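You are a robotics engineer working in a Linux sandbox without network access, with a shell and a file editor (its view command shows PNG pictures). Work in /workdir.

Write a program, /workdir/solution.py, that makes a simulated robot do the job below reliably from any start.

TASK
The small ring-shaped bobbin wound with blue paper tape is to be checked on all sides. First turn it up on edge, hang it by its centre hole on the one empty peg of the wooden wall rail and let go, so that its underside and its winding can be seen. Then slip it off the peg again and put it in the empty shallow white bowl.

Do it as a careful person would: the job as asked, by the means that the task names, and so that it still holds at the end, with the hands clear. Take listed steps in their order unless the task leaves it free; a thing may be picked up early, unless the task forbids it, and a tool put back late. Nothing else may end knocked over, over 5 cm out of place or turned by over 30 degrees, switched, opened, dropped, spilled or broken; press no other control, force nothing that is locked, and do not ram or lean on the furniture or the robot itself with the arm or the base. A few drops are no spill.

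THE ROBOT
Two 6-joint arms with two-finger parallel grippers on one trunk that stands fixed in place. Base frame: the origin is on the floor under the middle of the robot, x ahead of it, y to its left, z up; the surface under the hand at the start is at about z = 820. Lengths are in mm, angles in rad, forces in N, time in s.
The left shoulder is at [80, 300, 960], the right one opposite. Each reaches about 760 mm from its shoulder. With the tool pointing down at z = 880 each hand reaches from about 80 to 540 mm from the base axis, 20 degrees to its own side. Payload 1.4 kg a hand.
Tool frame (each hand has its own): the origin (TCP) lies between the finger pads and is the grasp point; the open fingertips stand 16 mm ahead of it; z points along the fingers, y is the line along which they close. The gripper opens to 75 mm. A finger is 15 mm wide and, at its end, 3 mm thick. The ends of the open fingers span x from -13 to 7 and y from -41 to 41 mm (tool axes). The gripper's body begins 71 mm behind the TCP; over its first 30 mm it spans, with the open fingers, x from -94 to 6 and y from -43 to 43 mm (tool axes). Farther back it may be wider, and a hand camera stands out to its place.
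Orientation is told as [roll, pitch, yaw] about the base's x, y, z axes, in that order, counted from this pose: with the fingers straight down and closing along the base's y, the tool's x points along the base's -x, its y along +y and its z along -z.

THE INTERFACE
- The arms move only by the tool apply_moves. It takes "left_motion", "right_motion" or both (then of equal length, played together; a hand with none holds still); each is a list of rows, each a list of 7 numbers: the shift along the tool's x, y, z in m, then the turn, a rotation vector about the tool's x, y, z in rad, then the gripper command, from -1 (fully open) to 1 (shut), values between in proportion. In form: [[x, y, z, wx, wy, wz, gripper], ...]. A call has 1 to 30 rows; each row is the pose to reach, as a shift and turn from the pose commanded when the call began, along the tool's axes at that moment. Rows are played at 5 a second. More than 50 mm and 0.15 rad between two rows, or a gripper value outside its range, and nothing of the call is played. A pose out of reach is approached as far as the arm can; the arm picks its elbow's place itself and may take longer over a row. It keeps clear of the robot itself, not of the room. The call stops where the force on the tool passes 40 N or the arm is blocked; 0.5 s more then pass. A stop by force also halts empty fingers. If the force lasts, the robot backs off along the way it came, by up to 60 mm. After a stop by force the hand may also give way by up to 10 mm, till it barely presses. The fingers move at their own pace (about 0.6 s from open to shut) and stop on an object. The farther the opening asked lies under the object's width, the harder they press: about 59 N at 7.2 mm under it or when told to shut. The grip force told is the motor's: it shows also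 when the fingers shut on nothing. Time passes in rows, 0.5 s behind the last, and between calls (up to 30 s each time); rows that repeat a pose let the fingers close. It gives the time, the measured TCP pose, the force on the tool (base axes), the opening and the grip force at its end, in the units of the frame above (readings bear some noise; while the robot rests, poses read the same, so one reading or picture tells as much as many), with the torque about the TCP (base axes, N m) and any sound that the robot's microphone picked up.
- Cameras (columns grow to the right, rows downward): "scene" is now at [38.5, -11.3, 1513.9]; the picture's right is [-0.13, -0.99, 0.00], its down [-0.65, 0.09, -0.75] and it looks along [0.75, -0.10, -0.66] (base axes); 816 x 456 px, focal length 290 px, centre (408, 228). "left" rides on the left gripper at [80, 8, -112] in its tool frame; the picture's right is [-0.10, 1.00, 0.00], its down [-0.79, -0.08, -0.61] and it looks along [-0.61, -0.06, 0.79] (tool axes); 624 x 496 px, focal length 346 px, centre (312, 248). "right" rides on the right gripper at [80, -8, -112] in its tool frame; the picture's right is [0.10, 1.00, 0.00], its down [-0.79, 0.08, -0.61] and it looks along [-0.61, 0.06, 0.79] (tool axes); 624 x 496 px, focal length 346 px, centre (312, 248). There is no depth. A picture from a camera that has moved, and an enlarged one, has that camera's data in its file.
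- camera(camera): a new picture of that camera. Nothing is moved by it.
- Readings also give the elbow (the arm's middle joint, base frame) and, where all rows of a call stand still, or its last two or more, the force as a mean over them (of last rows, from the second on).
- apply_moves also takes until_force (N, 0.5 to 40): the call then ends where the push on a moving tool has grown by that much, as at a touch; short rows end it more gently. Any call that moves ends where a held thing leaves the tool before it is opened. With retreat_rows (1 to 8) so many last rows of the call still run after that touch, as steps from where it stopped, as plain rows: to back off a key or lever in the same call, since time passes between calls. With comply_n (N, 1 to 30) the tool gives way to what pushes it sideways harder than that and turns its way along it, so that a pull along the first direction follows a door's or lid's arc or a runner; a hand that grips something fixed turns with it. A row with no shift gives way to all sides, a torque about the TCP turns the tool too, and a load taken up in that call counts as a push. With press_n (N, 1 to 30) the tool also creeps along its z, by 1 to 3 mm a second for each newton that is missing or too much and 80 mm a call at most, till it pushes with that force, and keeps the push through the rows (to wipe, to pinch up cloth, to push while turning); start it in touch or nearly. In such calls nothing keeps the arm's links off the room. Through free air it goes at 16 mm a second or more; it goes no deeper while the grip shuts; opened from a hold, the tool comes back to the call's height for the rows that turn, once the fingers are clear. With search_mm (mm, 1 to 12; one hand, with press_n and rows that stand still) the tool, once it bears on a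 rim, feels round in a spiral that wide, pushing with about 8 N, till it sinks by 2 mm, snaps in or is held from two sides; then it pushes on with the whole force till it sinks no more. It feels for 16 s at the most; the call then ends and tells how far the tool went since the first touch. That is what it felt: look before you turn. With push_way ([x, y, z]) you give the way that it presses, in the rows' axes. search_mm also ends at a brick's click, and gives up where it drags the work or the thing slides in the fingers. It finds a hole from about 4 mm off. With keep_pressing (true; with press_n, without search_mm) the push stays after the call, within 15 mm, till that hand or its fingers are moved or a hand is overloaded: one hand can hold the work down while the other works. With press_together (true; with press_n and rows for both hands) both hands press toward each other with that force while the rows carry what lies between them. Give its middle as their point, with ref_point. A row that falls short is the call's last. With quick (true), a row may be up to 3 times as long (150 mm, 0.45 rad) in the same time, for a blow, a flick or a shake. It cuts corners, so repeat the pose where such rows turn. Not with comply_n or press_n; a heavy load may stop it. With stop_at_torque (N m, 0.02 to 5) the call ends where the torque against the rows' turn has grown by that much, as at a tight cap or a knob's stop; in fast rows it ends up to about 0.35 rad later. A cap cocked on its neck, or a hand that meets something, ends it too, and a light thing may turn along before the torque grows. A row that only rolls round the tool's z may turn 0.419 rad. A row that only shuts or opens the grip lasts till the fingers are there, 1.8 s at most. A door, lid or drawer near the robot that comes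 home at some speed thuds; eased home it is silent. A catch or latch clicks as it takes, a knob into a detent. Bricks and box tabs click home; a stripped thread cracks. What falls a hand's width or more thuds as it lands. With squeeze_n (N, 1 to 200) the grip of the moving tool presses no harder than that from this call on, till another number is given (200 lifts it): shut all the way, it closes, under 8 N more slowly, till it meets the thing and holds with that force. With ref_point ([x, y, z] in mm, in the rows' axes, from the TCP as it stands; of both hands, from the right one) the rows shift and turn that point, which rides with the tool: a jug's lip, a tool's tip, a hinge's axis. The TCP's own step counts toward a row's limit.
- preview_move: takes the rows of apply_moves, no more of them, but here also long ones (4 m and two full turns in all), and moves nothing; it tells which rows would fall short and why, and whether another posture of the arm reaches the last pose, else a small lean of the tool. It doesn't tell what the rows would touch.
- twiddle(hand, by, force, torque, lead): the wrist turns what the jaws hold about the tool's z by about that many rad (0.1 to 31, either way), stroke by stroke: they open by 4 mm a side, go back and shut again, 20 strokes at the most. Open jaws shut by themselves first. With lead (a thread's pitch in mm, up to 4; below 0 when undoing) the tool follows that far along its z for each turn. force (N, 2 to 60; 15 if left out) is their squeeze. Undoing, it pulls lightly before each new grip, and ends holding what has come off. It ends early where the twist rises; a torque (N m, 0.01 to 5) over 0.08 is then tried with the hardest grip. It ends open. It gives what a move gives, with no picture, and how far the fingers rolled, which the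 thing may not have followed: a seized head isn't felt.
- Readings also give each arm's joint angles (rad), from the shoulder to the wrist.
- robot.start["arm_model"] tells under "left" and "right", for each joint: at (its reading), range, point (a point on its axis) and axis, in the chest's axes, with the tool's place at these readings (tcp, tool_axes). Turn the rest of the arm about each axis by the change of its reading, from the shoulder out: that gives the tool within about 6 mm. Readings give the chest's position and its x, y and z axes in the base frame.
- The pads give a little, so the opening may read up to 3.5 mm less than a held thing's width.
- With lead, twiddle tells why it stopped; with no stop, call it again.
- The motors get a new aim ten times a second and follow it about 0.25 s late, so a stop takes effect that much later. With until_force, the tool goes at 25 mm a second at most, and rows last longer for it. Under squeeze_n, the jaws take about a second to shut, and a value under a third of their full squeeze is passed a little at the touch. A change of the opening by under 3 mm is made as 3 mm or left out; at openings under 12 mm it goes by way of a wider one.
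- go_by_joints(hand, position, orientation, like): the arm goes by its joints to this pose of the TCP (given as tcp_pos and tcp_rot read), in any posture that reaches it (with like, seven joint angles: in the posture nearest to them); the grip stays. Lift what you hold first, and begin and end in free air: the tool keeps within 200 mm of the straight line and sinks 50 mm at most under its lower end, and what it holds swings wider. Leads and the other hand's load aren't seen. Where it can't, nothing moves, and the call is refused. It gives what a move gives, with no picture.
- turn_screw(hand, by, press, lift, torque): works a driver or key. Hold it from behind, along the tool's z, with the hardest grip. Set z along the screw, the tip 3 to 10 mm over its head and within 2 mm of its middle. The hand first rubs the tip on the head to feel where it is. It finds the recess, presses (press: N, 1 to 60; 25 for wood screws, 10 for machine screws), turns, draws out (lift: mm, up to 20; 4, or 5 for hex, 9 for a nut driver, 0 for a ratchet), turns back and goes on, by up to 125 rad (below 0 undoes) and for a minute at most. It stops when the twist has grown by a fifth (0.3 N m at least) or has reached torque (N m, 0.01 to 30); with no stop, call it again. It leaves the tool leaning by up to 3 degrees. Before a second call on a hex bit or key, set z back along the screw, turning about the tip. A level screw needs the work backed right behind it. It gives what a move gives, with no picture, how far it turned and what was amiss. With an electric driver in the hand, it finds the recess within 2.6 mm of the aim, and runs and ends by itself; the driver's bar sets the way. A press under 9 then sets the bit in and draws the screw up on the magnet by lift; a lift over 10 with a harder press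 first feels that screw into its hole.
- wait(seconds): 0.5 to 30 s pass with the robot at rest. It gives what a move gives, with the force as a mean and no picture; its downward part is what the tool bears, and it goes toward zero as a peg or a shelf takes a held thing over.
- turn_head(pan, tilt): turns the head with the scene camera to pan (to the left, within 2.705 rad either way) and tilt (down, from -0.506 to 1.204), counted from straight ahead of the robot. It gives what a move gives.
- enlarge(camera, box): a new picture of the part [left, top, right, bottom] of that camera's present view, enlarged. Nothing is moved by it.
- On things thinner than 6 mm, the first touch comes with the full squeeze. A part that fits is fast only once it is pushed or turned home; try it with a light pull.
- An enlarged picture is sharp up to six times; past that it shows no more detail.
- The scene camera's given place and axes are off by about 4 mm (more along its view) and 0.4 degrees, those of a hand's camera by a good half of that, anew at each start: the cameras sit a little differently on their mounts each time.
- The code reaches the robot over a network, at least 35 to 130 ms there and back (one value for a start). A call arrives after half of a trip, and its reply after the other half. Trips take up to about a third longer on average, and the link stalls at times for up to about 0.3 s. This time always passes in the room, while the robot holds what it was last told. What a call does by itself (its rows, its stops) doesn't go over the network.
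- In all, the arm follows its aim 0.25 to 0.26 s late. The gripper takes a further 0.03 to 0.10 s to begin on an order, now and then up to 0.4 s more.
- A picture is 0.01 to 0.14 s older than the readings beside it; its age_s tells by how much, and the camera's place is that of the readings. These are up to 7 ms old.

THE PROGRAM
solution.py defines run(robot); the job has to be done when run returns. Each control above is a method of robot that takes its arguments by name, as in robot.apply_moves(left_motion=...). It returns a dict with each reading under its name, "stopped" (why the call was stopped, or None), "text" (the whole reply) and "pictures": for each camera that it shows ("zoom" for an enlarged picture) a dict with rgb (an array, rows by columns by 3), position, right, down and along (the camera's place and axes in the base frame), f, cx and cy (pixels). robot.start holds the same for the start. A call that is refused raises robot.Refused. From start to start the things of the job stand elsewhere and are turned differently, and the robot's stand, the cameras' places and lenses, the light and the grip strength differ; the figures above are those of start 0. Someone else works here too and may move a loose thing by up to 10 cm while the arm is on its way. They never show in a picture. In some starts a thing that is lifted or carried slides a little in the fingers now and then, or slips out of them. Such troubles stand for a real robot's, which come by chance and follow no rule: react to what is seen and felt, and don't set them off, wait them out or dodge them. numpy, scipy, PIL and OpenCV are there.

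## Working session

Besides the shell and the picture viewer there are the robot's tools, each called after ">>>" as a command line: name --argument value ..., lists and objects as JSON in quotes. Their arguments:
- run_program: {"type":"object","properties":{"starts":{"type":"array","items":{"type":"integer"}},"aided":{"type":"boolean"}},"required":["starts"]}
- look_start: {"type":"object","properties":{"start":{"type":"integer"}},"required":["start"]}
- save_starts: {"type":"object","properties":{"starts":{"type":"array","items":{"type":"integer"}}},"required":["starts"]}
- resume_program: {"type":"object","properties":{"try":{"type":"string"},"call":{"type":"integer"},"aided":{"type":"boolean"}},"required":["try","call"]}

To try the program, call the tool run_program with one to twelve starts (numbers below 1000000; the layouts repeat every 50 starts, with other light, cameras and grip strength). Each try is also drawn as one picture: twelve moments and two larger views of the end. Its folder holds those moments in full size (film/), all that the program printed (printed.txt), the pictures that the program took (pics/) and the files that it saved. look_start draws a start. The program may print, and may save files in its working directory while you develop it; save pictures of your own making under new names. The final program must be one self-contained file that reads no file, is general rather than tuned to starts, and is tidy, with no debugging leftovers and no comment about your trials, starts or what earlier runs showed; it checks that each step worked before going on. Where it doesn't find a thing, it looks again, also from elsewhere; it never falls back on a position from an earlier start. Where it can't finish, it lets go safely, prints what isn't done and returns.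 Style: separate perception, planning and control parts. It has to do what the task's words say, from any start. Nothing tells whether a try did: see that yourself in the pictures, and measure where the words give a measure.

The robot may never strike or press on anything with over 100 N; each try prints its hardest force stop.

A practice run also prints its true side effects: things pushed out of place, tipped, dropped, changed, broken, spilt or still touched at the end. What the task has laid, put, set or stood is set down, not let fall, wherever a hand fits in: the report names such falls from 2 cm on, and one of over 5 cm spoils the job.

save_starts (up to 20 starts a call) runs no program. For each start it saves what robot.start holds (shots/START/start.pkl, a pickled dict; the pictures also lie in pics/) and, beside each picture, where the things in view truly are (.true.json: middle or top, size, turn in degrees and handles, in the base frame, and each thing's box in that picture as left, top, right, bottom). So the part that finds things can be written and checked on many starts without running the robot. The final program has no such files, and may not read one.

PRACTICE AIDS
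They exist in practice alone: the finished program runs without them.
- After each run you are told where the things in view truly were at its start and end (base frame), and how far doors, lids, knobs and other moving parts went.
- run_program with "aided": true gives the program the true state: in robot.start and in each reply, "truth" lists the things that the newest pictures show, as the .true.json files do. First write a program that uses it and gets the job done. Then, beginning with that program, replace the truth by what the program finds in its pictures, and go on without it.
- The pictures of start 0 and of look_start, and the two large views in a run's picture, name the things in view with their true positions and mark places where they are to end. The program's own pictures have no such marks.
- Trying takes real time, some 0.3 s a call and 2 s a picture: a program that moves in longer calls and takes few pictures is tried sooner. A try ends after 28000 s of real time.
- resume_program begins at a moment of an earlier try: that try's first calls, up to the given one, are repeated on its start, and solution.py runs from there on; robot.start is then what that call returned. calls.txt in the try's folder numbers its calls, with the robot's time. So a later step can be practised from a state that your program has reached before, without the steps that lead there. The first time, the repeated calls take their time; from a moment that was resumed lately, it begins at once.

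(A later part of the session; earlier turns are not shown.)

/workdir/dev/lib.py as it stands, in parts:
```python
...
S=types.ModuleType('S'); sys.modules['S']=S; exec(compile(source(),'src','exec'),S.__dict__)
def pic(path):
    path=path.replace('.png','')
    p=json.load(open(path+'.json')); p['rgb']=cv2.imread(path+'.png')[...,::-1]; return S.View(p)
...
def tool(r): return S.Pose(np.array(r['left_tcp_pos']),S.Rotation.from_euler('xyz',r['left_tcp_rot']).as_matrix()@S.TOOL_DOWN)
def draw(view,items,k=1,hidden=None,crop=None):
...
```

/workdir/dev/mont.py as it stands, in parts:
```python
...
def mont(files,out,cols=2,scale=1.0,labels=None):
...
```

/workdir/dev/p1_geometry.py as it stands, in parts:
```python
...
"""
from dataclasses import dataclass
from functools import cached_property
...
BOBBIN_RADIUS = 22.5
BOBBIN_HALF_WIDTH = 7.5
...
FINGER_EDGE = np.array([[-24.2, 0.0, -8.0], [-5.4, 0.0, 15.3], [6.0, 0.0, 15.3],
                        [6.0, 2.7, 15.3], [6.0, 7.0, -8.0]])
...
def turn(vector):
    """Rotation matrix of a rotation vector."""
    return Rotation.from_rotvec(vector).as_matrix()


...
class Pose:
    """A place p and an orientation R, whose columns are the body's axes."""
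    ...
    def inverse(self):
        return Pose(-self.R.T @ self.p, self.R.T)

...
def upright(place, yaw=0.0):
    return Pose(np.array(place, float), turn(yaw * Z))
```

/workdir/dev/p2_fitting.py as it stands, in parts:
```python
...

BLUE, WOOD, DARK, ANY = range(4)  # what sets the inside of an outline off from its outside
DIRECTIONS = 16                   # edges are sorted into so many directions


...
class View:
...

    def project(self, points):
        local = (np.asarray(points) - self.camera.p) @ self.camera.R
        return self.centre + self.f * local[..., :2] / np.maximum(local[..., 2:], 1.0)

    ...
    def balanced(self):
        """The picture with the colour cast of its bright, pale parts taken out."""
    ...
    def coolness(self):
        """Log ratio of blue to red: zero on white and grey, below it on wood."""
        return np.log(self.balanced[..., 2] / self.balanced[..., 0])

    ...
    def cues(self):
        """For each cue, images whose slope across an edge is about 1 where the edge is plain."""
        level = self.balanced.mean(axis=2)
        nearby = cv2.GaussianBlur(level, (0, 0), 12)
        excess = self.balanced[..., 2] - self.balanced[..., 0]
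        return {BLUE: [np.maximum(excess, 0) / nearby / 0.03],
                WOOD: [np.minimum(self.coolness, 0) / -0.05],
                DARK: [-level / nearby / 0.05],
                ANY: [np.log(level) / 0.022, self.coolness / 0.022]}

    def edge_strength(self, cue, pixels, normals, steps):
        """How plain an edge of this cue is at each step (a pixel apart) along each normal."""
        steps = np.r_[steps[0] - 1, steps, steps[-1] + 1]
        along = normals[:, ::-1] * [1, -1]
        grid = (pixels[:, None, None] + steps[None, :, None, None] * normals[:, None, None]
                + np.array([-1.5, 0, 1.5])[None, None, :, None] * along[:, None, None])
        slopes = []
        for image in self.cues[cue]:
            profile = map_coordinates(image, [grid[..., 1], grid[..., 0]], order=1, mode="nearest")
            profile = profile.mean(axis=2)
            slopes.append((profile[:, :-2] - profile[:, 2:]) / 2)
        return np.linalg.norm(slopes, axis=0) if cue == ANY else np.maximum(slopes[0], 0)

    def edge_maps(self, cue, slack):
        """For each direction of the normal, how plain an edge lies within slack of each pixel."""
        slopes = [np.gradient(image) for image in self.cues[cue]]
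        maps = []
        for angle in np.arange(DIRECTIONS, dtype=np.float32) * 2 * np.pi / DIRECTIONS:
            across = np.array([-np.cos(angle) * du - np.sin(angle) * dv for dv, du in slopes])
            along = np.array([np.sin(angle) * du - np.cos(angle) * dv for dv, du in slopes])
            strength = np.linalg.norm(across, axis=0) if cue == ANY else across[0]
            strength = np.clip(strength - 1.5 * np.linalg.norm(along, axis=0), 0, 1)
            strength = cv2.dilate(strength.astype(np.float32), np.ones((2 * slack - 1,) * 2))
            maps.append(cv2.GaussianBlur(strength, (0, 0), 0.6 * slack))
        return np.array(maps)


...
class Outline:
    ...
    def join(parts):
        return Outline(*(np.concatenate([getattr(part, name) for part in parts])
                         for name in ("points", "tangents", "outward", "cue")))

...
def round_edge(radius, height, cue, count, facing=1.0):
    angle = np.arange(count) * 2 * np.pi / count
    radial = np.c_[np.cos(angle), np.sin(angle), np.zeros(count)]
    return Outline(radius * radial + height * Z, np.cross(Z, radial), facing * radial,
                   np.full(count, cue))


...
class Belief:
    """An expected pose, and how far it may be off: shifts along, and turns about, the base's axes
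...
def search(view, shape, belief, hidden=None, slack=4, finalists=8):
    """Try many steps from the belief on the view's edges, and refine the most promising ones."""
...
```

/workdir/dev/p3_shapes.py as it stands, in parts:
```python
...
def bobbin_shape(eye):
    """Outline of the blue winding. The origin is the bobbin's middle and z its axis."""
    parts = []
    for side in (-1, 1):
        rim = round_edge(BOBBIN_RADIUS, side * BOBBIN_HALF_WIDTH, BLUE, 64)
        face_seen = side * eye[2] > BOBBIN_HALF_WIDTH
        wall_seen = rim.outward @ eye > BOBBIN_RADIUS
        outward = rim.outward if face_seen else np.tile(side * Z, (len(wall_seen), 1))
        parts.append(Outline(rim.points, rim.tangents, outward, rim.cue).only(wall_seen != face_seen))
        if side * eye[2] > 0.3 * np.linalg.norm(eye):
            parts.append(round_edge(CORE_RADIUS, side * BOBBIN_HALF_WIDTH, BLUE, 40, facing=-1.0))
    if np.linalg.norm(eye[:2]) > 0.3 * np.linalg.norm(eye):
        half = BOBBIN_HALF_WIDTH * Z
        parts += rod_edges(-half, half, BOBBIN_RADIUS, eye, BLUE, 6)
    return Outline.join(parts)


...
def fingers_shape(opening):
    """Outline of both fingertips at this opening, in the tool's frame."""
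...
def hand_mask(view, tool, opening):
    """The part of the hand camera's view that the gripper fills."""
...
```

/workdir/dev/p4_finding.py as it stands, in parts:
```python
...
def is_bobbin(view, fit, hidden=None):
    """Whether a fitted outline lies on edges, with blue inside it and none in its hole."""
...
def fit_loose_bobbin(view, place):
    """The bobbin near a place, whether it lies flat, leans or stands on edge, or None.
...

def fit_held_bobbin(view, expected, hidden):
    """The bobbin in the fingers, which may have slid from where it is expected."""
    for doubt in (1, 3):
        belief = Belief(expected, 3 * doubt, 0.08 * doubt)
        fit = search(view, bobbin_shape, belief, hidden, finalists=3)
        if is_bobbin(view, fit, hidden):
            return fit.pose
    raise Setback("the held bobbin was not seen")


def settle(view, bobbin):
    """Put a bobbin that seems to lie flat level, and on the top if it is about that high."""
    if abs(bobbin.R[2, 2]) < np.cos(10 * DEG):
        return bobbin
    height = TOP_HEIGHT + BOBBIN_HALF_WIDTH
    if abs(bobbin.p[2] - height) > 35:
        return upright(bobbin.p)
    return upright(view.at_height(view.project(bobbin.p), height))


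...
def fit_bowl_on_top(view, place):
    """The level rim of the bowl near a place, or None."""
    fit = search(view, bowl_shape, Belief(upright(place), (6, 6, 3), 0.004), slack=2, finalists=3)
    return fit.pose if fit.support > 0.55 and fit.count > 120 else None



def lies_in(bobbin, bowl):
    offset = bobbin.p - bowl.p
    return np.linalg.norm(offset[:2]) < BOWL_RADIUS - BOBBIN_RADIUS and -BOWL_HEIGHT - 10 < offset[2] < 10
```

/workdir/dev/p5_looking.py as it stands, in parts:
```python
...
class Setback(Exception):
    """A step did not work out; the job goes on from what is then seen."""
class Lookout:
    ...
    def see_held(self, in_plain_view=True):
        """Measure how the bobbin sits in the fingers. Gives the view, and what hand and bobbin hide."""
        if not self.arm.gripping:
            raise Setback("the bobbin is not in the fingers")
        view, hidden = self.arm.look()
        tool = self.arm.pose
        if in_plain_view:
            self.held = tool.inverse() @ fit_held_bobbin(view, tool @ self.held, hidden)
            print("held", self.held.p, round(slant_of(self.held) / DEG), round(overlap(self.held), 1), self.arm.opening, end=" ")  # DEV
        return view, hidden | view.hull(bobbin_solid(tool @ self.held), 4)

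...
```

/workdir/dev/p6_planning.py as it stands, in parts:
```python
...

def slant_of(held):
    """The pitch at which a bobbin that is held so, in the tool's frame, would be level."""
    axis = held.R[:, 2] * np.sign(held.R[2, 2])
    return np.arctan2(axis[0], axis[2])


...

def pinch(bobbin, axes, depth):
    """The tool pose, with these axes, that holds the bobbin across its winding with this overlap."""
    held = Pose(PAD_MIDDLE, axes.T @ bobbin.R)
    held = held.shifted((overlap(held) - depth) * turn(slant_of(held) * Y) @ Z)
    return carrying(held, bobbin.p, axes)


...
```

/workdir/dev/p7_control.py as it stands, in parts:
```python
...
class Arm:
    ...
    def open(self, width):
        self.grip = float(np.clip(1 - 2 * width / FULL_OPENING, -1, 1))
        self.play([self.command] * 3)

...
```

```bash
cd /workdir; for s in 7 13 30; do echo == $s; python3 - <<E
import json
L=[json.loads(l) for l in open('runs/011_start$s/log.jsonl')]
for l in L[-22:]:
    if l['name'] in('apply_moves','camera'):
        r=l['r'];print(l['n'],l['name'][:5],r.get('left_tcp_pos'),r.get('left_ft_force'),r.get('left_grip_width'),[(t['name'][:4],t['centre'],t.get('tilt')) for t in l['truth']])
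E
tail -12 runs/011_start$s/dev.txt | cut -c1-200; done
```

```text
== 7
57 camer None None None [('pape', [688.0, 296.0, 1111.0], 90), ('bead', [429.0, -53.0, 842.0], 0)]
58 apply [652.2, 295.2, 1109.2] [5.0, 0.7, -0.9] 41.9 [('pape', [661.0, 297.0, 1114.0], 90), ('bead', [429.0, -53.0, 842.0], 0)]
59 camer None None None [('pape', [661.0, 297.0, 1114.0], 90), ('bead', [429.0, -53.0, 842.0], 0)]
60 apply [622.0, 293.7, 1114.4] [4.9, -0.1, -0.9] 41.9 [('pape', [630.0, 296.0, 1120.0], 90), ('bead', [429.0, -53.0, 842.0], 0)]
61 camer None None None [('pape', [630.0, 296.0, 1120.0], 90), ('bead', [429.0, -53.0, 842.0], 0)]
62 apply [427.6, -49.5, 941.4] [-5.1, 5.4, -2.1] 41.5 [('pape', [438.0, -53.0, 932.0], 2), ('bead', [429.0, -53.0, 842.0], 0)]
63 apply [425.8, -49.6, 912.5] [6.8, -6.0, 1.8] 41.5 [('pape', [436.0, -53.0, 902.0], 2), ('bead', [429.0, -53.0, 842.0], 0)]
64 camer None None None [('pape', [436.0, -53.0, 902.0], 2), ('bead', [429.0, -53.0, 842.0], 0)]
65 apply [418.3, -48.9, 892.9] [4.7, -4.3, -0.1] 41.5 [('pape', [428.0, -52.0, 882.0], 1), ('bead', [429.0, -53.0, 842.0], 0)]
66 camer None None None [('pape', [428.0, -52.0, 883.0], 1), ('bead', [429.0, -53.0, 842.0], 0)]
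67 apply [416.8, -48.9, 847.5] [3.3, -2.8, 1.8] 40.9 [('pape', [427.0, -52.0, 838.0], 1), ('bead', [429.0, -53.0, 842.0], 0)]
68 camer None None None [('pape', [427.0, -52.0, 838.0], 1), ('bead', [429.0, -53.0, 842.0], 0)]
69 apply [418.6, -50.5, 848.0] [1.1, -0.8, 1.8] 53.3 [('pape', [427.0, -53.0, 835.0], 0), ('bead', [429.0, -53.0, 842.0], 0)]
70 apply [420.1, -51.6, 890.2] [-0.3, 1.0, -1.9] 53.9 [('pape', [425.0, -51.0, 834.0], 0), ('bead', [427.0, -51.0, 842.0], 0)]
71 apply [420.2, -51.4, 940.9] [-3.3, 4.6, -1.9] 53.9 [('pape', [425.0, -51.0, 834.0], 0), ('bead', [427.0, -51.0, 842.0], 0)]
72 apply [399.7, 320.9, 982.1] [3.2, -0.8, 0.6] 53.9 [('pape', [425.0, -51.0, 834.0], 0), ('bead', [427.0, -51.0, 842.0], 0)]
74 camer None None None [('pape', [425.0, -51.0, 834.0], 0), ('bead', [427.0, -51.0, 842.0], 0)]
77 camer None None None [('pape', [425.0, -51.0, 834.0], 0), ('bead', [427.0, -51.0, 842.0], 0)]
[55] 688,292,1117/90 dish 429,-53,842/0 held [-8.5 -0.2 12.2] 20 15.4 41.9 rail [ 0.2  3.  -1.2] [0.  0.  0.2] 0.82 142 at peg [-45.4  -2.9   4.3]
[57] 688,296,1111/90 dish 429,-53,842/0 held [-8.6 -0.2 12.4] 21 15.4 41.9 rail [-0.1 -0.3  0. ] [0.  0.1 0. ] 0.82 153 at peg [-45.1   1.4  -0.9]
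[59] 661,297,1114/90 dish 429,-53,842/0 held [-8.6 -0.2 12.3] 20 15.4 41.9 rail [ 0.4 -3.1  1. ] [ 0.  -0.4 -0.3] 0.9 153 at peg [-72.7   1.9   1.6]
[61] 630,296,1120/90 dish 429,-53,842/0 held [-8.4 -0.2 12.1] 20 15.5 41.9 
[64] 436,-53,902/2 dish 429,-53,842/0 held [-8.2 -0.1 11.4] 20 16.0 41.5 bowl [-9.3  0.5  4.5] [-1.4  0.6 -0.1] 0.9 134
[66] 428,-52,883/1 dish 429,-53,842/0 held [-8.1 -0.1 11.3] 20 16.1 41.5 bowl [ 0.  -0.2 -0.2] [ 0. -0. -0.] 0.93 121
bowl off [-0.3  0.3 -0.7] 20
[68] 427,-52,838/1 dish 429,-53,842/0 bowl [ 0.1 -0.5 -1.6] [ 0.7  1.  -0. ] 0.85 97
bowl off [1.  0.  0.4] 20
head bowl [433.3 -56.3 863.5]
head bobbin [426.6 -54.4 842.6] [-0. -0.  1.]
Done: the bobbin has hung on the peg and now lies in the bowl.
== 13
54 apply [771.9, 343.6, 1103.2] [-0.3, -0.1, -2.0] 41.3 [('pape', [763.0, 343.0, 1118.0], 91), ('bead', [617.0, 2.0, 842.0], 0)]
55 camer None None None [('pape', [763.0, 343.0, 1118.0], 91), ('bead', [617.0, 2.0, 842.0], 0)]
56 apply [738.4, 346.2, 1099.7] [6.9, 0.2, -2.1] 41.3 [('pape', [731.0, 346.0, 1115.0], 90), ('bead', [617.0, 2.0, 842.0], 0)]
57 camer None None None [('pape', [731.0, 346.0, 1115.0], 90), ('bead', [617.0, 2.0, 842.0], 0)]
58 apply [593.2, 15.5, 943.1] [-5.5, 3.6, -2.1] 41.3 [('pape', [596.0, 11.0, 942.0], 8), ('bead', [617.0, 2.0, 842.0], 0)]
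59 apply [599.8, 11.5, 921.0] [-7.1, 4.6, -1.0] 41.3 [('pape', [603.0, 8.0, 920.0], 8), ('bead', [617.0, 2.0, 842.0], 0)]
60 camer None None None [('pape', [603.0, 8.0, 920.0], 8), ('bead', [617.0, 2.0, 842.0], 0)]
61 apply [609.2, 8.1, 883.2] [-3.9, 1.6, 0.5] 41.3 [('pape', [611.0, 2.0, 882.0], 9), ('bead', [617.0, 2.0, 842.0], 0)]
62 apply [612.9, 7.0, 885.5] [-4.9, 2.2, -0.3] 41.3 [('pape', [614.0, 1.0, 884.0], 10), ('bead', [617.0, 2.0, 842.0], 0)]
63 camer None None None [('pape', [614.0, 1.0, 884.0], 10), ('bead', [617.0, 2.0, 842.0], 0)]
64 apply [612.4, 10.8, 842.2] [0.3, -0.2, 1.5] 41.3 [('pape', [615.0, 4.0, 841.0], 10), ('bead', [617.0, 2.0, 842.0], 0)]
65 camer None None None [('pape', [615.0, 4.0, 841.0], 10), ('bead', [617.0, 2.0, 842.0], 0)]
66 apply [613.1, 10.6, 842.4] [-2.2, 0.6, 1.9] 54.1 [('pape', [615.0, 5.0, 835.0], 1), ('bead', [617.0, 3.0, 842.0], 1)]
67 apply [612.9, 11.7, 880.8] [-1.1, -0.3, -2.8] 54.3 [('pape', [615.0, 5.0, 834.0], 0), ('bead', [616.0, 3.0, 842.0], 0)]
68 apply [605.5, 16.3, 937.8] [0.5, 0.2, -2.0] 54.3 [('pape', [615.0, 5.0, 834.0], 0), ('bead', [616.0, 3.0, 842.0], 0)]
69 apply [401.2, 319.4, 983.8] [3.5, -0.2, 0.7] 54.3 [('pape', [615.0, 5.0, 834.0], 0), ('bead', [616.0, 3.0, 842.0], 0)]
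71 camer None None None [('pape', [615.0, 5.0, 834.0], 0)]
74 camer None None None [('pape', [615.0, 5.0, 834.0], 0)]
[47] 789,345,1103/90 dish 617,2,842/0 rail [ 1.4  0.2 -0.2] [ 0.1 -1.3 -0.3] 0.8 168 hanging [-47.7  -0.4 -10.8] [ 1.  0. -0.] 0.91
[51] 789,343,1113/91 dish 617,2,842/0 held [-4.7 -0.2 13.5] 35 15.0 41.3 rail [-0.5 -0.1  0.8] [-0.2 -0.   0.2] 0.78 163 at peg [-45.8  -1.6   2.3]
[55] 763,343,1118/91 dish 617,2,842/0 held [-4.7 -0.2 13.5] 35 15.1 41.3 rail [-1.   3.3 -0.9] [0.2 0.6 0.3] 0.85 139 at peg [-71.   -2.2   8.1]
[57] 731,346,1115/90 dish 617,2,842/0 held [-4.6 -0.2 13.4] 35 15.1 41.3 
[60] 603,8,920/8 dish 617,2,842/0 held [-3.6 -0.  12.1] 34 15.6 41.3 bowl [ 0.8  0.2 -8.9] [-0.2  1.3  0. ] 0.88 180
[63] 614,1,884/10 dish 617,2,842/0 held [-3.8 -0.1 12.4] 34 15.4 41.3 bowl [ 1.8  2.2 -0.5] [ 0.1 -0.   0. ] 0.78 145
bowl off [-0.4  2.9 -0.6] 45
[65] 615,4,841/10 dish 617,2,842/0 bowl [ 0.8 -1.8 -2. ] [ 1.8  3.1 -0. ] 0.78 104
bowl off [ 0.  -2.2 -1.5] 45
head bowl [617.9   2.8 868.5]
head bobbin [609.7   4.8 846.8] [-0.  0.  1.]
Done: the bobbin has hung on the peg and now lies in the bowl.
== 30
59 camer None None None [('pape', [713.0, 342.0, 1115.0], 91), ('bead', [502.0, -55.0, 842.0], 0)]
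60 apply [667.6, 345.3, 1117.8] [4.1, 0.2, -1.4] 42.7 [('pape', [680.0, 343.0, 1119.0], 91), ('bead', [502.0, -55.0, 842.0], 0)]
61 camer None None None [('pape', [680.0, 343.0, 1119.0], 91), ('bead', [502.0, -55.0, 842.0], 0)]
62 apply [481.5, -37.9, 942.7] [-6.2, 5.7, -2.8] 41.6 [('pape', [493.0, -40.0, 933.0], 2), ('bead', [502.0, -55.0, 842.0], 0)]
63 apply [492.0, -47.2, 917.4] [-5.7, 5.1, -2.3] 41.6 [('pape', [504.0, -49.0, 907.0], 1), ('bead', [502.0, -55.0, 842.0], 0)]
64 camer None None None [('pape', [504.0, -49.0, 907.0], 1), ('bead', [502.0, -55.0, 842.0], 0)]
65 apply [487.3, -50.6, 891.2] [-4.3, 3.5, -0.8] 41.6 [('pape', [499.0, -53.0, 881.0], 0), ('bead', [502.0, -55.0, 842.0], 0)]
66 apply [488.2, -51.3, 896.3] [-7.1, 5.6, -1.1] 41.6 [('pape', [500.0, -54.0, 886.0], 0), ('bead', [502.0, -55.0, 842.0], 0)]
67 apply [489.1, -51.5, 894.2] [0.0, 0.0, 1.8] 41.6 [('pape', [501.0, -54.0, 884.0], 0), ('bead', [502.0, -55.0, 842.0], 0)]
68 camer None None None [('pape', [501.0, -54.0, 884.0], 0), ('bead', [502.0, -55.0, 842.0], 0)]
69 apply [489.0, -51.5, 851.4] [-1.7, 1.1, 1.0] 41.6 [('pape', [500.0, -54.0, 841.0], 0), ('bead', [502.0, -55.0, 842.0], 0)]
70 camer None None None [('pape', [500.0, -54.0, 841.0], 0), ('bead', [502.0, -55.0, 842.0], 0)]
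71 apply [489.9, -52.0, 850.8] [-4.2, 2.0, 0.9] 54.3 [('pape', [500.0, -53.0, 834.0], 0), ('bead', [502.0, -55.0, 842.0], 0)]
72 apply [491.1, -53.0, 890.0] [-5.7, 4.7, -3.8] 54.5 [('pape', [500.0, -53.0, 834.0], 0), ('bead', [501.0, -54.0, 842.0], 0)]
73 apply [480.0, -42.2, 938.3] [-5.5, 3.9, -4.1] 54.5 [('pape', [500.0, -53.0, 834.0], 0), ('bead', [501.0, -54.0, 842.0], 0)]
74 apply [398.7, 320.3, 980.0] [3.6, -0.2, 0.4] 54.5 [('pape', [500.0, -53.0, 834.0], 0), ('bead', [501.0, -54.0, 842.0], 0)]
76 camer None None None [('pape', [500.0, -53.0, 834.0], 0), ('bead', [501.0, -54.0, 842.0], 0)]
79 camer None None None [('pape', [500.0, -53.0, 834.0], 0), ('bead', [501.0, -54.0, 842.0], 0)]
[53] 739,346,1104/90 dish 502,-55,842/0 rail [ 0.4  0.1 -0.7] [ 0.1 -1.  -0.2] 0.8 159 hanging [-47.3   1.  -11.6] [ 1.  0. -0.] 0.92
[57] 740,346,1115/91 dish 502,-55,842/0 held [-7.3 -0.2 12. ] 25 16.1 42.7 rail [-0.3  0.   0.9] [-0.1 -0.5 -0.1] 0.81 161 at peg [-44.7   1.    3.2]
[59] 713,342,1115/91 dish 502,-55,842/0 held [-7.7 -0.3 12.4] 25 16.0 42.7 rail [-0.6  2.5  0. ] [-0.1  1.2  0.5] 0.87 149 at peg [-71.   -2.5   2.8]
[61] 680,343,1119/91 dish 502,-55,842/0 held [-7.7 -0.3 12.4] 25 16.0 42.7 
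[64] 504,-49,907/1 dish 502,-55,842/0 held [-8.5 -0.4 11.7] 26 17.0 41.6 bowl [-4.6 -5.4  5.1] [-1.5  0.3 -0.1] 0.91 138
[68] 501,-54,884/0 dish 502,-55,842/0 held [-8.4 -0.4 11.5] 25 17.1 41.6 bowl [0.3 0.4 0. ] [0.1 0.2 0. ] 0.86 125
bowl off [-0.   0.8 -0.6] 26
[70] 500,-54,841/0 dish 502,-55,842/0 bowl [ 0.4 -0.4 -1.2] [ 0.2  0.3 -0. ] 0.81 104
bowl off [ 0.4  0.5 -2. ] 26
head bowl [502.  -54.6 864.3]
head bobbin [495.6 -52.6 841.4] [-0.  0.  1.]
Done: the bobbin has hung on the peg and now lies in the bowl.
```

```bash
cd /workdir; cat > dev/sm.py <<'E'
import sys,re,glob
for d in sys.argv[1:]:
    t=open(d+'/dev.txt').read()
    held=re.findall(r'held \[([^\]]*)\] (-?\d+) (-?[\d.]+)',t)
    sup=lambda k:[float(x) for x in re.findall(k,t)]
    print(d.split('/')[-1],'ovl',' '.join('%s/%s'%(h[2],h[1]) for h in held))
    print('     min sup rail',min(sup(r'rail \[[^\]]*\] \[[^\]]*\] ([\d.]+)')or[0]),'bowl',min(sup(r'bowl \[[^\]]*\] \[[^\]]*\] ([\d.]+)')or[0]),'hang',min(sup(r'hanging \[[^\]]*\] \[[^\]]*\] ([\d.]+)')or[0]),'lying',min(sup(r'lying \[[^\]]*\] ([\d.]+)')or[0]),'mount',sup(r'mount \[[^\]]*\] ([\d.]+)'), re.findall(r'Setback: (.*)',t))
E
python3 dev/sm.py runs/011_start*
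```

```text
011_start13 ovl 12.5/21 10.7/21 10.7/21 10.8/21 10.9/21 10.7/21 15.0/35 15.1/35 15.1/35 15.6/34 15.4/34
     min sup rail 0.78 bowl 0.78 hang 0.91 lying 0.97 mount [0.97] []
011_start17 ovl 10.5/21 9.7/20 9.6/20 9.6/20 9.6/20 9.3/21 9.1/20 14.9/21 14.8/21 14.9/21 15.3/21 15.4/21
     min sup rail 0.81 bowl 0.84 hang 0.89 lying 0.95 mount [0.99] []
011_start28 ovl 11.3/22 11.0/21 11.0/21 10.9/21 10.5/21 10.3/21 15.9/36 16.2/37 16.3/37 16.4/37 15.9/36 15.8/36
     min sup rail 0.74 bowl 0.7 hang 0.93 lying 0.93 mount [0.99] []
011_start30 ovl 12.9/21 11.8/20 11.6/20 11.6/20 11.7/20 11.4/20 16.1/25 16.0/25 16.0/25 17.0/26 17.1/25
     min sup rail 0.8 bowl 0.81 hang 0.92 lying 0.92 mount [0.99] []
011_start33 ovl 9.1/55 12.9/42 12.8/42 12.8/42 12.7/42 12.7/42 16.1/21 16.2/21 16.5/21 16.4/23 15.8/23
     min sup rail 0.72 bowl 0.81 hang 0.88 lying 0.95 mount [0.92] []
011_start36 ovl 13.8/20 12.4/21 12.1/21 12.2/21 12.3/21 11.9/21 15.2/21 15.2/21 15.0/21 12.8/23 12.9/24
     min sup rail 0.81 bowl 0.84 hang 0.92 lying 0.9 mount [0.99] []
011_start7 ovl 12.7/21 11.6/23 11.8/24 11.8/24 11.7/24 11.4/24 15.8/21 15.4/20 15.4/21 15.4/20 15.5/20 16.0/20 16.1/20
     min sup rail 0.8 bowl 0.85 hang 0.89 lying 0.94 mount [0.99] []
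011_start9 ovl 12.7/21 11.1/21 11.3/21 11.0/21 11.3/21 11.1/21 16.2/21 16.1/20 16.0/20 17.1/21 17.3/21
     min sup rail 0.82 bowl 0.85 hang 0.9 lying 0.97 mount [0.99] []
```

```bash
cd /workdir; head -12 runs/011_start33/dev.txt | cut -c1-170; ls runs/011_start33/pics | grep png | head -30 | tr '\n' ' '; echo; head -9 runs/011_start17/dev.txt | cut -c1-170; cat dev/mont.py
```

```text
head peg [ 797.7  348.  1117. ]
head bowl [519.2  -8.8 864.6]
head bobbin [676.1 156.4 832.6] [-0. -0.  1.]
[13] 685,155,827/0 dish 524,-11,842/0 mount [ 3.3  0.9 -3.3] 0.92
[15] 685,155,827/0 dish 524,-11,842/0 lying [ 4.3 -5.5  3.1] 0.96
[17] 685,155,827/0 dish 524,-11,842/0 lying [-0.1 -0.5 -0.7] 0.95
[19] 685,155,827/0 dish 524,-11,842/0 lying [ 3.   2.2 -0.3] 0.95
pick off [ 3.4  1.8 -0.2] 43
[23] 685,155,827/0 dish 524,-11,842/0 lying [0.1 0.3 0.9] 0.95
pick off [-1.4  1.  -0. ] 43
[26] 682,158,847/1 dish 524,-11,842/0 held [ 4.7 -3.6 14.3] 55 9.1 42.6 
[30] 696,349,1081/61 dish 524,-11,842/0 held [-0.2 -0.2 13.7] 42 12.9 42.6 rail [ 2.5 -0.9  5. ] [-0.8  0.   0.5] 0.9 189 at peg [-137.2    3.9  -30.8]
000_left.png 000_right.png 000_scene.png 002_scene.png 003_zoom.png 005_scene.png 006_zoom.png 008_scene.png 009_zoom.png 014_left.png 016_left.png 019_left.png 021_left.png 026_left.png 029_left.png 035_left.png 037_left.png 040_left.png 042_left.png 047_left.png 053_scene.png 054_zoom.png 056_left.png 061_left.png 064_left.png 069_left.png 073_left.png 075_left.png 079_left.png 082_left.png 
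head peg [ 696.   393.9 1116.5]
head bowl [434.3   0.1 865.2]
head bobbin [455.4 117.5 839.1] [-0. -0.  1.]
[13] 468,121,827/0 dish 440,2,842/0 mount [0.9 0.2 0.9] 0.99
[15] 468,121,827/0 dish 440,2,842/0 lying [ 8.  -5.8  6.9] 0.98
[18] 468,121,827/0 dish 440,2,842/0 lying [ 0.4 -0.4  1.6] 0.97
[20] 468,121,827/0 dish 440,2,842/0 lying [-0.  -0.4 -1.5] 0.95
pick off [ 0.8  0.2 -2.3] 22
[24] 468,121,827/0 dish 440,2,842/0 lying [ 0.4  0.9 -0.5] 0.95
import sys,cv2,numpy as np
def mont(files,out,cols=2,scale=1.0,labels=None):
    ims=[]
    for i,f in enumerate(files):
        im=cv2.imread(f) if isinstance(f,str) else f.copy()
        if scale!=1: im=cv2.resize(im,None,fx=scale,fy=scale,interpolation=cv2.INTER_AREA if scale<1 else cv2.INTER_CUBIC)
        lab=labels[i] if labels else (f[-32:] if isinstance(f,str) else str(i))
        cv2.putText(im,lab,(4,14),0,0.45,(0,255,255),1)
        ims.append(im)
    h=max(i.shape[0] for i in ims);w=max(i.shape[1] for i in ims)
    rows=(len(ims)+cols-1)//cols
    M=np.zeros((rows*h,cols*w,3),np.uint8)
    for k,im in enumerate(ims):
        r,c=divmod(k,cols);M[r*h:r*h+im.shape[0],c*w:c*w+im.shape[1]]=im
    cv2.imwrite(out,M)
if __name__=='__main__':
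    mont(sys.argv[4:],sys.argv[1],int(sys.argv[2]),float(sys.argv[3]))
```

```bash
cd /workdir; cat > dev/t_held.py <<'E'
from lib import *
d='/workdir/runs/011_start33/pics/'
L=[json.loads(l) for l in open('/workdir/runs/011_start33/log.jsonl')]
ims=[]
for name,n in (('026',22),('029',25),('035',29)):
    v=pic(d+name+'_left'); r=[l for l in L if l['n']==n][0]['r']; T=tool(r)
    mount=T.inverse()@v.camera; mount=S.Pose(np.array([3.3,.9,-3.3]),np.eye(3)).inverse()@mount
    v.camera=T@mount
    hid=S.hand_mask(v,T,r['left_grip_width'])
    exp=T@S.Pose(np.array([0,0,13.]),S.turn(43*S.DEG*S.Y))
    fit=S.search(v,S.bobbin_shape,S.Belief(exp,3,.08),hid,finalists=3)
    h=T.inverse()@fit.pose
    print(name,h.p,S.slant_of(h)/S.DEG,fit.support,fit.count)
    ims.append(draw(v,[(S.bobbin_shape,fit.pose),(S.fingers_shape(r['left_grip_width']),T)],2,hid,crop=60))
mont(ims,'/workdir/view/a.png',3)
E
cd dev; python3 t_held.py
```

```text
026 [ 1.86  0.53 10.95] 43.50558057212318 0.946157920901064 76
029 [ 3.57 -3.38 16.43] 54.172740494206224 0.6062696398606123 64
035 [ 0.14 -0.09 13.38] 42.19844021649816 0.9901841755865378 52
```

View /workdir/view/a.png

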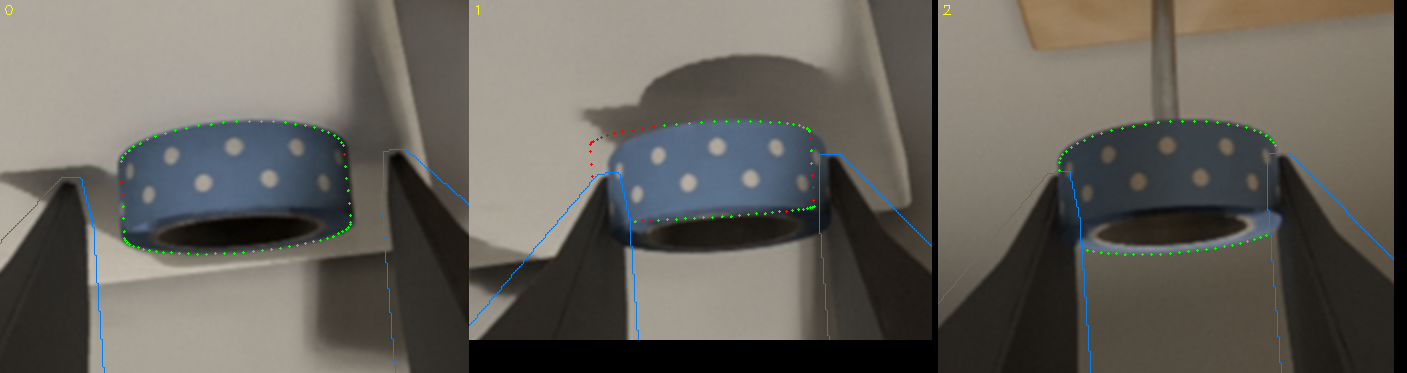

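```bash
cd /workdir/dev; python3 - <<'E'
s=open('p4_finding.py').read()
a=s.index('def fit_held_bobbin'); b=s.index('def settle')
s=s[:a]+'''def fit_held_bobbin(view, tool, held, hidden):
    """The bobbin's pose in the tool's frame. Between the pads it can slide, and turn about y."""
    view = view.in_frame(tool)
    expected = Pose(held.p * [1, 0, 1], turn(slant_of(held) * Y))
    fits = []
    for doubt in (1, 3):
        belief = Belief(expected, (3 * doubt, 0.7, 3 * doubt), (0.02, 0.08 * doubt, 0.02))
        fit = search(view, bobbin_shape, belief, hidden, finalists=3)
        if is_bobbin(view, fit, hidden):
            fits.append(fit)
            if fit.support > 0.8:
                break
    if not fits:
        raise Setback("the held bobbin was not seen")
    print(round(max(f.support for f in fits), 2), end=" ")  # DEV
    return max(fits, key=lambda fit: fit.support).pose


'''+s[b:]
s=s.replace('''


def lies_in''','''

def lies_in''').replace("fit.count > 120 else None\n\ndef lies_in","fit.count > 120 else None\n\n\ndef lies_in")
open('p4_finding.py','w').write(s)
s=open('p2_fitting.py').read()
s=s.replace('''    def project(self, points):''','''    def in_frame(self, frame):
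        """The same view, with its camera's place told in another frame."""
        other = copy(self)
        other.camera = frame.inverse() @ self.camera
        return other

    def project(self, points):''')
open('p2_fitting.py','w').write(s)
s=open('p1_geometry.py').read()
s=s.replace("from dataclasses","from copy import copy\nfrom dataclasses")
s=s.replace('''    return Pose(np.array(place, float), turn(yaw * Z))
''','''    return Pose(np.array(place, float), turn(yaw * Z))


def slant_of(held):
    """The tool's pitch at which a bobbin that is held so, in the tool's frame, would be level."""
    axis = held.R[:, 2] * np.sign(held.R[2, 2])
    return np.arctan2(axis[0], axis[2])


def overlap(held):
    """How far the fingertips reach over the winding of a bobbin that is held so."""
    onward = turn(slant_of(held) * Y) @ Z
    return np.max((FINGER_EDGE - held.p) @ onward) + BOBBIN_HALF_WIDTH
''')
open('p1_geometry.py','w').write(s)
s=open('p6_planning.py').read()
a=s.index('def slant_of'); b=s.index('def pinch')
s=s[:a]+s[b:]
open('p6_planning.py','w').write(s)
s=open('p5_looking.py').read()
s=s.replace("self.held = tool.inverse() @ fit_held_bobbin(view, tool @ self.held, hidden)","self.held = fit_held_bobbin(view, tool, self.held, hidden)")
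open('p5_looking.py','w').write(s)
E
cat > t_held.py <<'E'
from lib import *
import re
# refit every held picture of the given runs, from the pose of the one before
for run in sys.argv[1:]:
    L=[json.loads(l) for l in open(run+'/log.jsonl')]; t=open(run+'/dev.txt').read()
    mo=np.array(re.search(r'mount \[([^\]]*)\]',t).group(1).split(),float)
    cams=[l['n'] for l in L if l['name']=='camera' and l['args']['camera']=='left']
    files=sorted(glob.glob(run+'/pics/*_left.png'))[1:]
    out=[];held=None
    for m in re.finditer(r'\[(\d+)\][^\n\[]*held \[([^\]]*)\] (-?\d+)',t):
        n=int(m.group(1)); r=[l for l in L if l['n']<n and 'left_tcp_pos' in l['r']][-1]['r']; T=tool(r)
        v=pic(files[cams.index(n)]); v.camera=T@S.Pose(mo,np.eye(3)).inverse()@T.inverse()@v.camera
        old=S.Pose(np.array(m.group(2).split(),float),S.turn(int(m.group(3))*S.DEG*S.Y))
        exp=old if 'start33' not in run or n!=26 else S.Pose(np.array([1,0,12.]),S.turn(43*S.DEG*S.Y))
        h=S.fit_held_bobbin(v,T,exp,S.hand_mask(v,T,r['left_grip_width']))
        print('%.1f/%d>%.1f/%d'%(S.overlap(old),int(m.group(3)),S.overlap(h),round(S.slant_of(h)/S.DEG)),end=' | ')
    print()
E
python3 t_held.py ../runs/011_start33 ../runs/011_start36 ../runs/011_start17 ../runs/011_start28 ../runs/009_start1 2>&1 | tail -12
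```

```text
0.71 9.1/55>5.2/50 | 0.99 12.8/42>12.8/42 | 1.0 12.8/42>13.0/42 | 1.0 12.8/42>12.9/42 | 0.94 12.7/42>12.8/42 | 0.94 12.7/42>12.9/42 | 0.9 16.1/21>16.8/21 | 0.96 16.2/21>16.9/21 | 0.95 16.4/21>17.0/21 | 0.75 16.4/23>16.7/23 | 0.77 15.8/23>15.6/23 | 
0.91 13.8/20>13.7/20 | 0.96 12.3/21>14.0/21 | 0.95 12.0/21>13.9/21 | 0.94 12.1/21>14.3/21 | 0.9 12.1/21>14.3/22 | 0.9 11.8/21>13.4/21 | 0.87 15.2/21>16.7/21 | 0.95 15.2/21>17.2/21 | 0.95 15.1/21>16.8/21 | 0.93 12.7/23>12.9/24 | 0.92 13.0/24>13.0/24 | 
0.91 10.6/21>10.6/20 | 0.96 9.6/20>11.4/20 | 0.95 9.6/20>11.8/20 | 0.95 9.5/20>11.5/20 | 0.95 9.5/20>11.5/20 | 0.89 9.4/21>11.3/21 | 0.89 9.0/20>10.8/20 | 0.88 14.9/21>16.5/21 | 0.95 14.8/21>16.7/21 | 0.95 15.0/21>16.9/21 | 0.92 15.3/21>16.4/21 | 0.92 15.4/21>15.8/21 | 
0.87 11.3/22>10.8/22 | 0.95 10.9/21>11.0/21 | 0.95 11.0/21>11.2/21 | 0.96 10.9/21>10.7/21 | 0.89 10.5/21>10.1/21 | 0.91 10.4/21>10.1/21 | 0.89 15.9/36>15.2/36 | 0.93 16.3/37>16.2/37 | 0.89 16.3/37>15.8/37 | 0.92 16.5/37>16.2/37 | 0.76 15.8/36>16.0/36 | 0.85 15.8/36>15.5/36 | 
Traceback (most recent call last):
  File "/workdir/dev/t_held.py", line 6, in <module>
    mo=np.array(re.search(r'mount \[([^\]]*)\]',t).group(1).split(),float)
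                ^^^^^^^^^^^^^^^^^^^^^^^^^^^^^^^^^^^^^^^^
AttributeError: 'NoneType' object has no attribute 'group'
```

```bash
cd /workdir/dev; cat > t_c.py <<'E'
from lib import *
v=pic('/workdir/runs/011_start33/pics/029_left')
b=v.cues[S.BLUE][0]
ys,xs=np.where((v.coolness>.4)); print(xs.min(),xs.max(),ys.min(),ys.max())
x=int(np.median(xs))
for y in range(ys.min()-4,ys.min()+72,2): print(y,v.rgb[y,x].astype(int),round(float(b[y,x]),1),round(float(v.coolness[y,x]),2),end=' | ')
E
python3 t_c.py
```

```text
257 363 177 235
173 [90 85 77] 0.0 -0.02 | 175 [89 89 89] 4.2 0.13 | 177 [ 89 102 119] 13.1 0.37 | 179 [ 88 106 130] 17.1 0.47 | 181 [ 86 105 130] 17.3 0.49 | 183 [ 87 106 129] 16.2 0.47 | 185 [ 95 109 127] 12.8 0.35 | 187 [132 137 143] 8.0 0.19 | 189 [144 145 147] 6.0 0.14 | 191 [129 134 142] 8.2 0.21 | 193 [ 92 107 126] 12.8 0.38 | 195 [ 90 109 133] 15.5 0.47 | 197 [ 89 110 134] 16.1 0.49 | 199 [ 90 111 135] 16.3 0.49 | 201 [ 91 111 136] 16.3 0.48 | 203 [ 91 112 136] 16.3 0.48 | 205 [ 91 111 136] 16.6 0.49 | 207 [ 91 112 137] 17.0 0.49 | 209 [ 92 113 137] 17.3 0.48 | 211 [ 91 112 137] 17.9 0.49 | 213 [ 93 113 138] 18.4 0.48 | 215 [ 93 113 138] 19.0 0.48 | 217 [ 93 114 138] 19.5 0.47 | 219 [ 88 106 129] 18.6 0.47 | 221 [ 74  86 105] 14.8 0.41 | 223 [ 96  97 101] 6.6 0.17 | 225 [59 54 47] 0.0 -0.05 | 227 [28 24 18] 0.0 -0.2 | 229 [27 23 18] 0.0 -0.18 | 231 [29 26 20] 0.0 -0.17 | 233 [30 26 20] 0.0 -0.19 | 235 [30 27 21] 0.0 -0.17 | 237 [30 28 22] 0.0 -0.14 | 239 [38 35 32] 0.0 -0.03 | 241 [66 65 62] 1.0 0.04 | 243 [146 141 133] 0.8 0.02 | 245 [155 148 138] 0.2 0.0 | 247 [154 147 137] 0.0 -0.0 | 
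```

```bash
cd /workdir/dev; python3 - <<'E'
s=open('p2_fitting.py').read()
s=s.replace('''BLUE, WOOD, DARK, ANY = range(4)  # what sets the inside of an outline off from its outside
DIRECTIONS = 16                   # edges are sorted into so many directions
''','''# Cues: what sets the inside of an outline off from its outside.
BLUE, BLUE_OR_BLACK, WOOD, DARK, ANY = range(5)
DIRECTIONS = 16                # edges are sorted into so many directions
''')
s=s.replace('''        excess = self.balanced[..., 2] - self.balanced[..., 0]
        return {BLUE: [np.maximum(excess, 0) / nearby / 0.03],
''','''        blue = np.maximum(self.balanced[..., 2] - self.balanced[..., 0], 0) / nearby
        return {BLUE: [blue / 0.03],
                BLUE_OR_BLACK: [blue / 0.03, -level / nearby / 0.2],
''')
s=s.replace("return np.linalg.norm(slopes, axis=0) if cue == ANY else np.maximum(slopes[0], 0)","return np.linalg.norm(slopes, axis=0) if cue == ANY else np.max(slopes, axis=0).clip(0)")
s=s.replace('''            strength = np.linalg.norm(across, axis=0) if cue == ANY else across[0]
            strength = np.clip(strength - 1.5 * np.linalg.norm(along, axis=0), 0, 1)
            strength = cv2.dilate(strength.astype(np.float32), np.ones((2 * slack - 1,) * 2))
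''','''            if cue == ANY:
                across, along = np.linalg.norm([across, along], axis=1, keepdims=True)
            strength = np.max(across - 1.5 * np.abs(along), axis=0).clip(0, 1).astype(np.float32)
            strength = cv2.dilate(strength, np.ones((2 * slack - 1,) * 2))
''')
open('p2_fitting.py','w').write(s)
s=open('p3_shapes.py').read()
s=s.replace('''        rim = round_edge(BOBBIN_RADIUS, side * BOBBIN_HALF_WIDTH, BLUE, 64)
        face_seen = side * eye[2] > BOBBIN_HALF_WIDTH
''','''        face_seen = side * eye[2] > BOBBIN_HALF_WIDTH
        cue = BLUE_OR_BLACK if face_seen else BLUE     # seen at a low angle, a face can look black
        rim = round_edge(BOBBIN_RADIUS, side * BOBBIN_HALF_WIDTH, cue, 64)
''')
open('p3_shapes.py','w').write(s)
E
python3 t_held.py ../runs/011_start33 ../runs/011_start36 ../runs/011_start17 ../runs/011_start28  2>&1 | tail -12
```

```text
0.99 9.1/55>12.0/42 | 0.99 12.8/42>12.8/42 | 1.0 12.8/42>13.0/42 | 1.0 12.8/42>12.9/42 | 0.94 12.7/42>12.8/42 | 0.94 12.7/42>12.9/42 | 0.9 16.1/21>16.8/21 | 0.96 16.2/21>16.9/21 | 0.95 16.4/21>17.0/21 | 0.92 16.4/23>17.1/22 | 0.92 15.8/23>16.2/22 | 
0.93 13.8/20>13.6/20 | 0.96 12.3/21>14.0/21 | 0.95 12.0/21>13.9/21 | 0.94 12.1/21>14.3/21 | 0.9 12.1/21>14.3/22 | 0.9 11.8/21>13.4/21 | 0.87 15.2/21>16.7/21 | 0.95 15.2/21>17.2/21 | 0.95 15.1/21>16.8/21 | 0.93 12.7/23>12.9/24 | 0.92 13.0/24>13.0/24 | 
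0.91 10.6/21>10.5/20 | 0.96 9.6/20>11.4/20 | 0.95 9.6/20>11.8/20 | 0.95 9.5/20>11.5/20 | 0.95 9.5/20>11.5/20 | 0.89 9.4/21>11.3/21 | 0.89 9.0/20>10.8/20 | 0.88 14.9/21>16.5/21 | 0.95 14.8/21>16.7/21 | 0.95 15.0/21>16.9/21 | 0.92 15.3/21>16.4/21 | 0.92 15.4/21>15.8/21 | 
0.9 11.3/22>11.1/22 | 0.95 10.9/21>11.0/21 | 0.95 11.0/21>11.2/21 | 0.96 10.9/21>10.7/21 | 0.89 10.5/21>10.1/21 | 0.91 10.4/21>10.1/21 | 0.89 15.9/36>15.2/36 | 0.93 16.3/37>16.2/37 | 0.89 16.3/37>15.8/37 | 0.92 16.5/37>16.2/37 | 0.93 15.8/36>16.0/36 | 0.95 15.8/36>15.4/36 | 
```

```bash
cd /workdir/dev; cat t_find.py; cat > t_ly.py <<'E'
from lib import *
import re
# head close-ups of the bobbin in the runs: refit
for run in sorted(glob.glob('/workdir/runs/01[01]_start*')):
    z=sorted(glob.glob(run+'/pics/*_zoom.png')); L=[json.loads(l) for l in open(run+'/log.jsonl')]
    tr=[[t['centre'] for t in l['truth'] if 'tape' in t['name']] for l in L if l['name']=='enlarge']
    for k in (2,-1):
        v=pic(z[k]); p=np.array(tr[k][0],float); b=S.fit_loose_bobbin(v,p+[3,-3,0])
        print(run[-7:],None if b is None else (b.p-p).round(0),None if b is None else round(abs(b.R[2,2]),3),end=' ')
    print()
E
python3 t_ly.py
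```

```text
from lib import *
import time
for s in range(40):
    d,T=start(s);v=S.View(d['pictures']['scene']);t=time.time()
    b=S.blue_spots(v); ib=[i for i,p in enumerate(b) if np.linalg.norm(p-T['ring'])<20]
    w=S.bowl_spots(v); iw=[i for i,p in enumerate(w) if np.linalg.norm((p-T['bowl'])[:2])<20]
    g=S.rail_guesses(v); out=[]
    for G in g:
        f=S.fit_rail_on_wall(v,G)
        e=f and S.empty_peg(v,f)
        out.append((np.round(G.apply([-34,-165,4])-T['peg']),None if f is None else round(S.refine(v,S.rail_shape,S.Belief(f,.1,.001),reaches=(2,)).support,2),None if e is None else np.round(e.apply([-34,0,4])-T['peg'])))
    print(s,len(b),ib,np.round(b[ib[0]]-T['ring'])[:2] if ib else '','|',iw,np.round(w[iw[0]]-T['bowl'])[:2] if iw else '','|',*[' '.join(map(str,o)) for o in out],round(time.time()-t,1))
_start0 [-12.   1.  13.] 1.0 _start0 [-11.   4.  12.] 1.0 
_start1 [-12.  -1.  11.] 1.0 _start1 [-14.   2.  12.] 1.0 
start13 [-5. -2. 14.] 1.0 start13 [-5. -0. 13.] 1.0 
start17 [-13.  -4.  12.] 1.0 start17 [-11.  -2.  12.] 1.0 
start28 [-9.  3. 10.] 1.0 start28 [-10.   4.   7.] 1.0 
start30 [-4. -1.  8.] 1.0 start30 [-4.  0.  7.] 1.0 
start33 [-9.  1.  6.] 1.0 start33 [-13.   2.  13.] 1.0 
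start36 [-2. -6.  9.] 1.0 start36 [-4. -4.  8.] 1.0 
_start7 [ 2. -7. 10.] 1.0 _start7 [ 2. -3.  9.] 1.0 
_start9 [-6. -2. 14.] 1.0 _start9 [-5.  0. 13.] 1.0 
```

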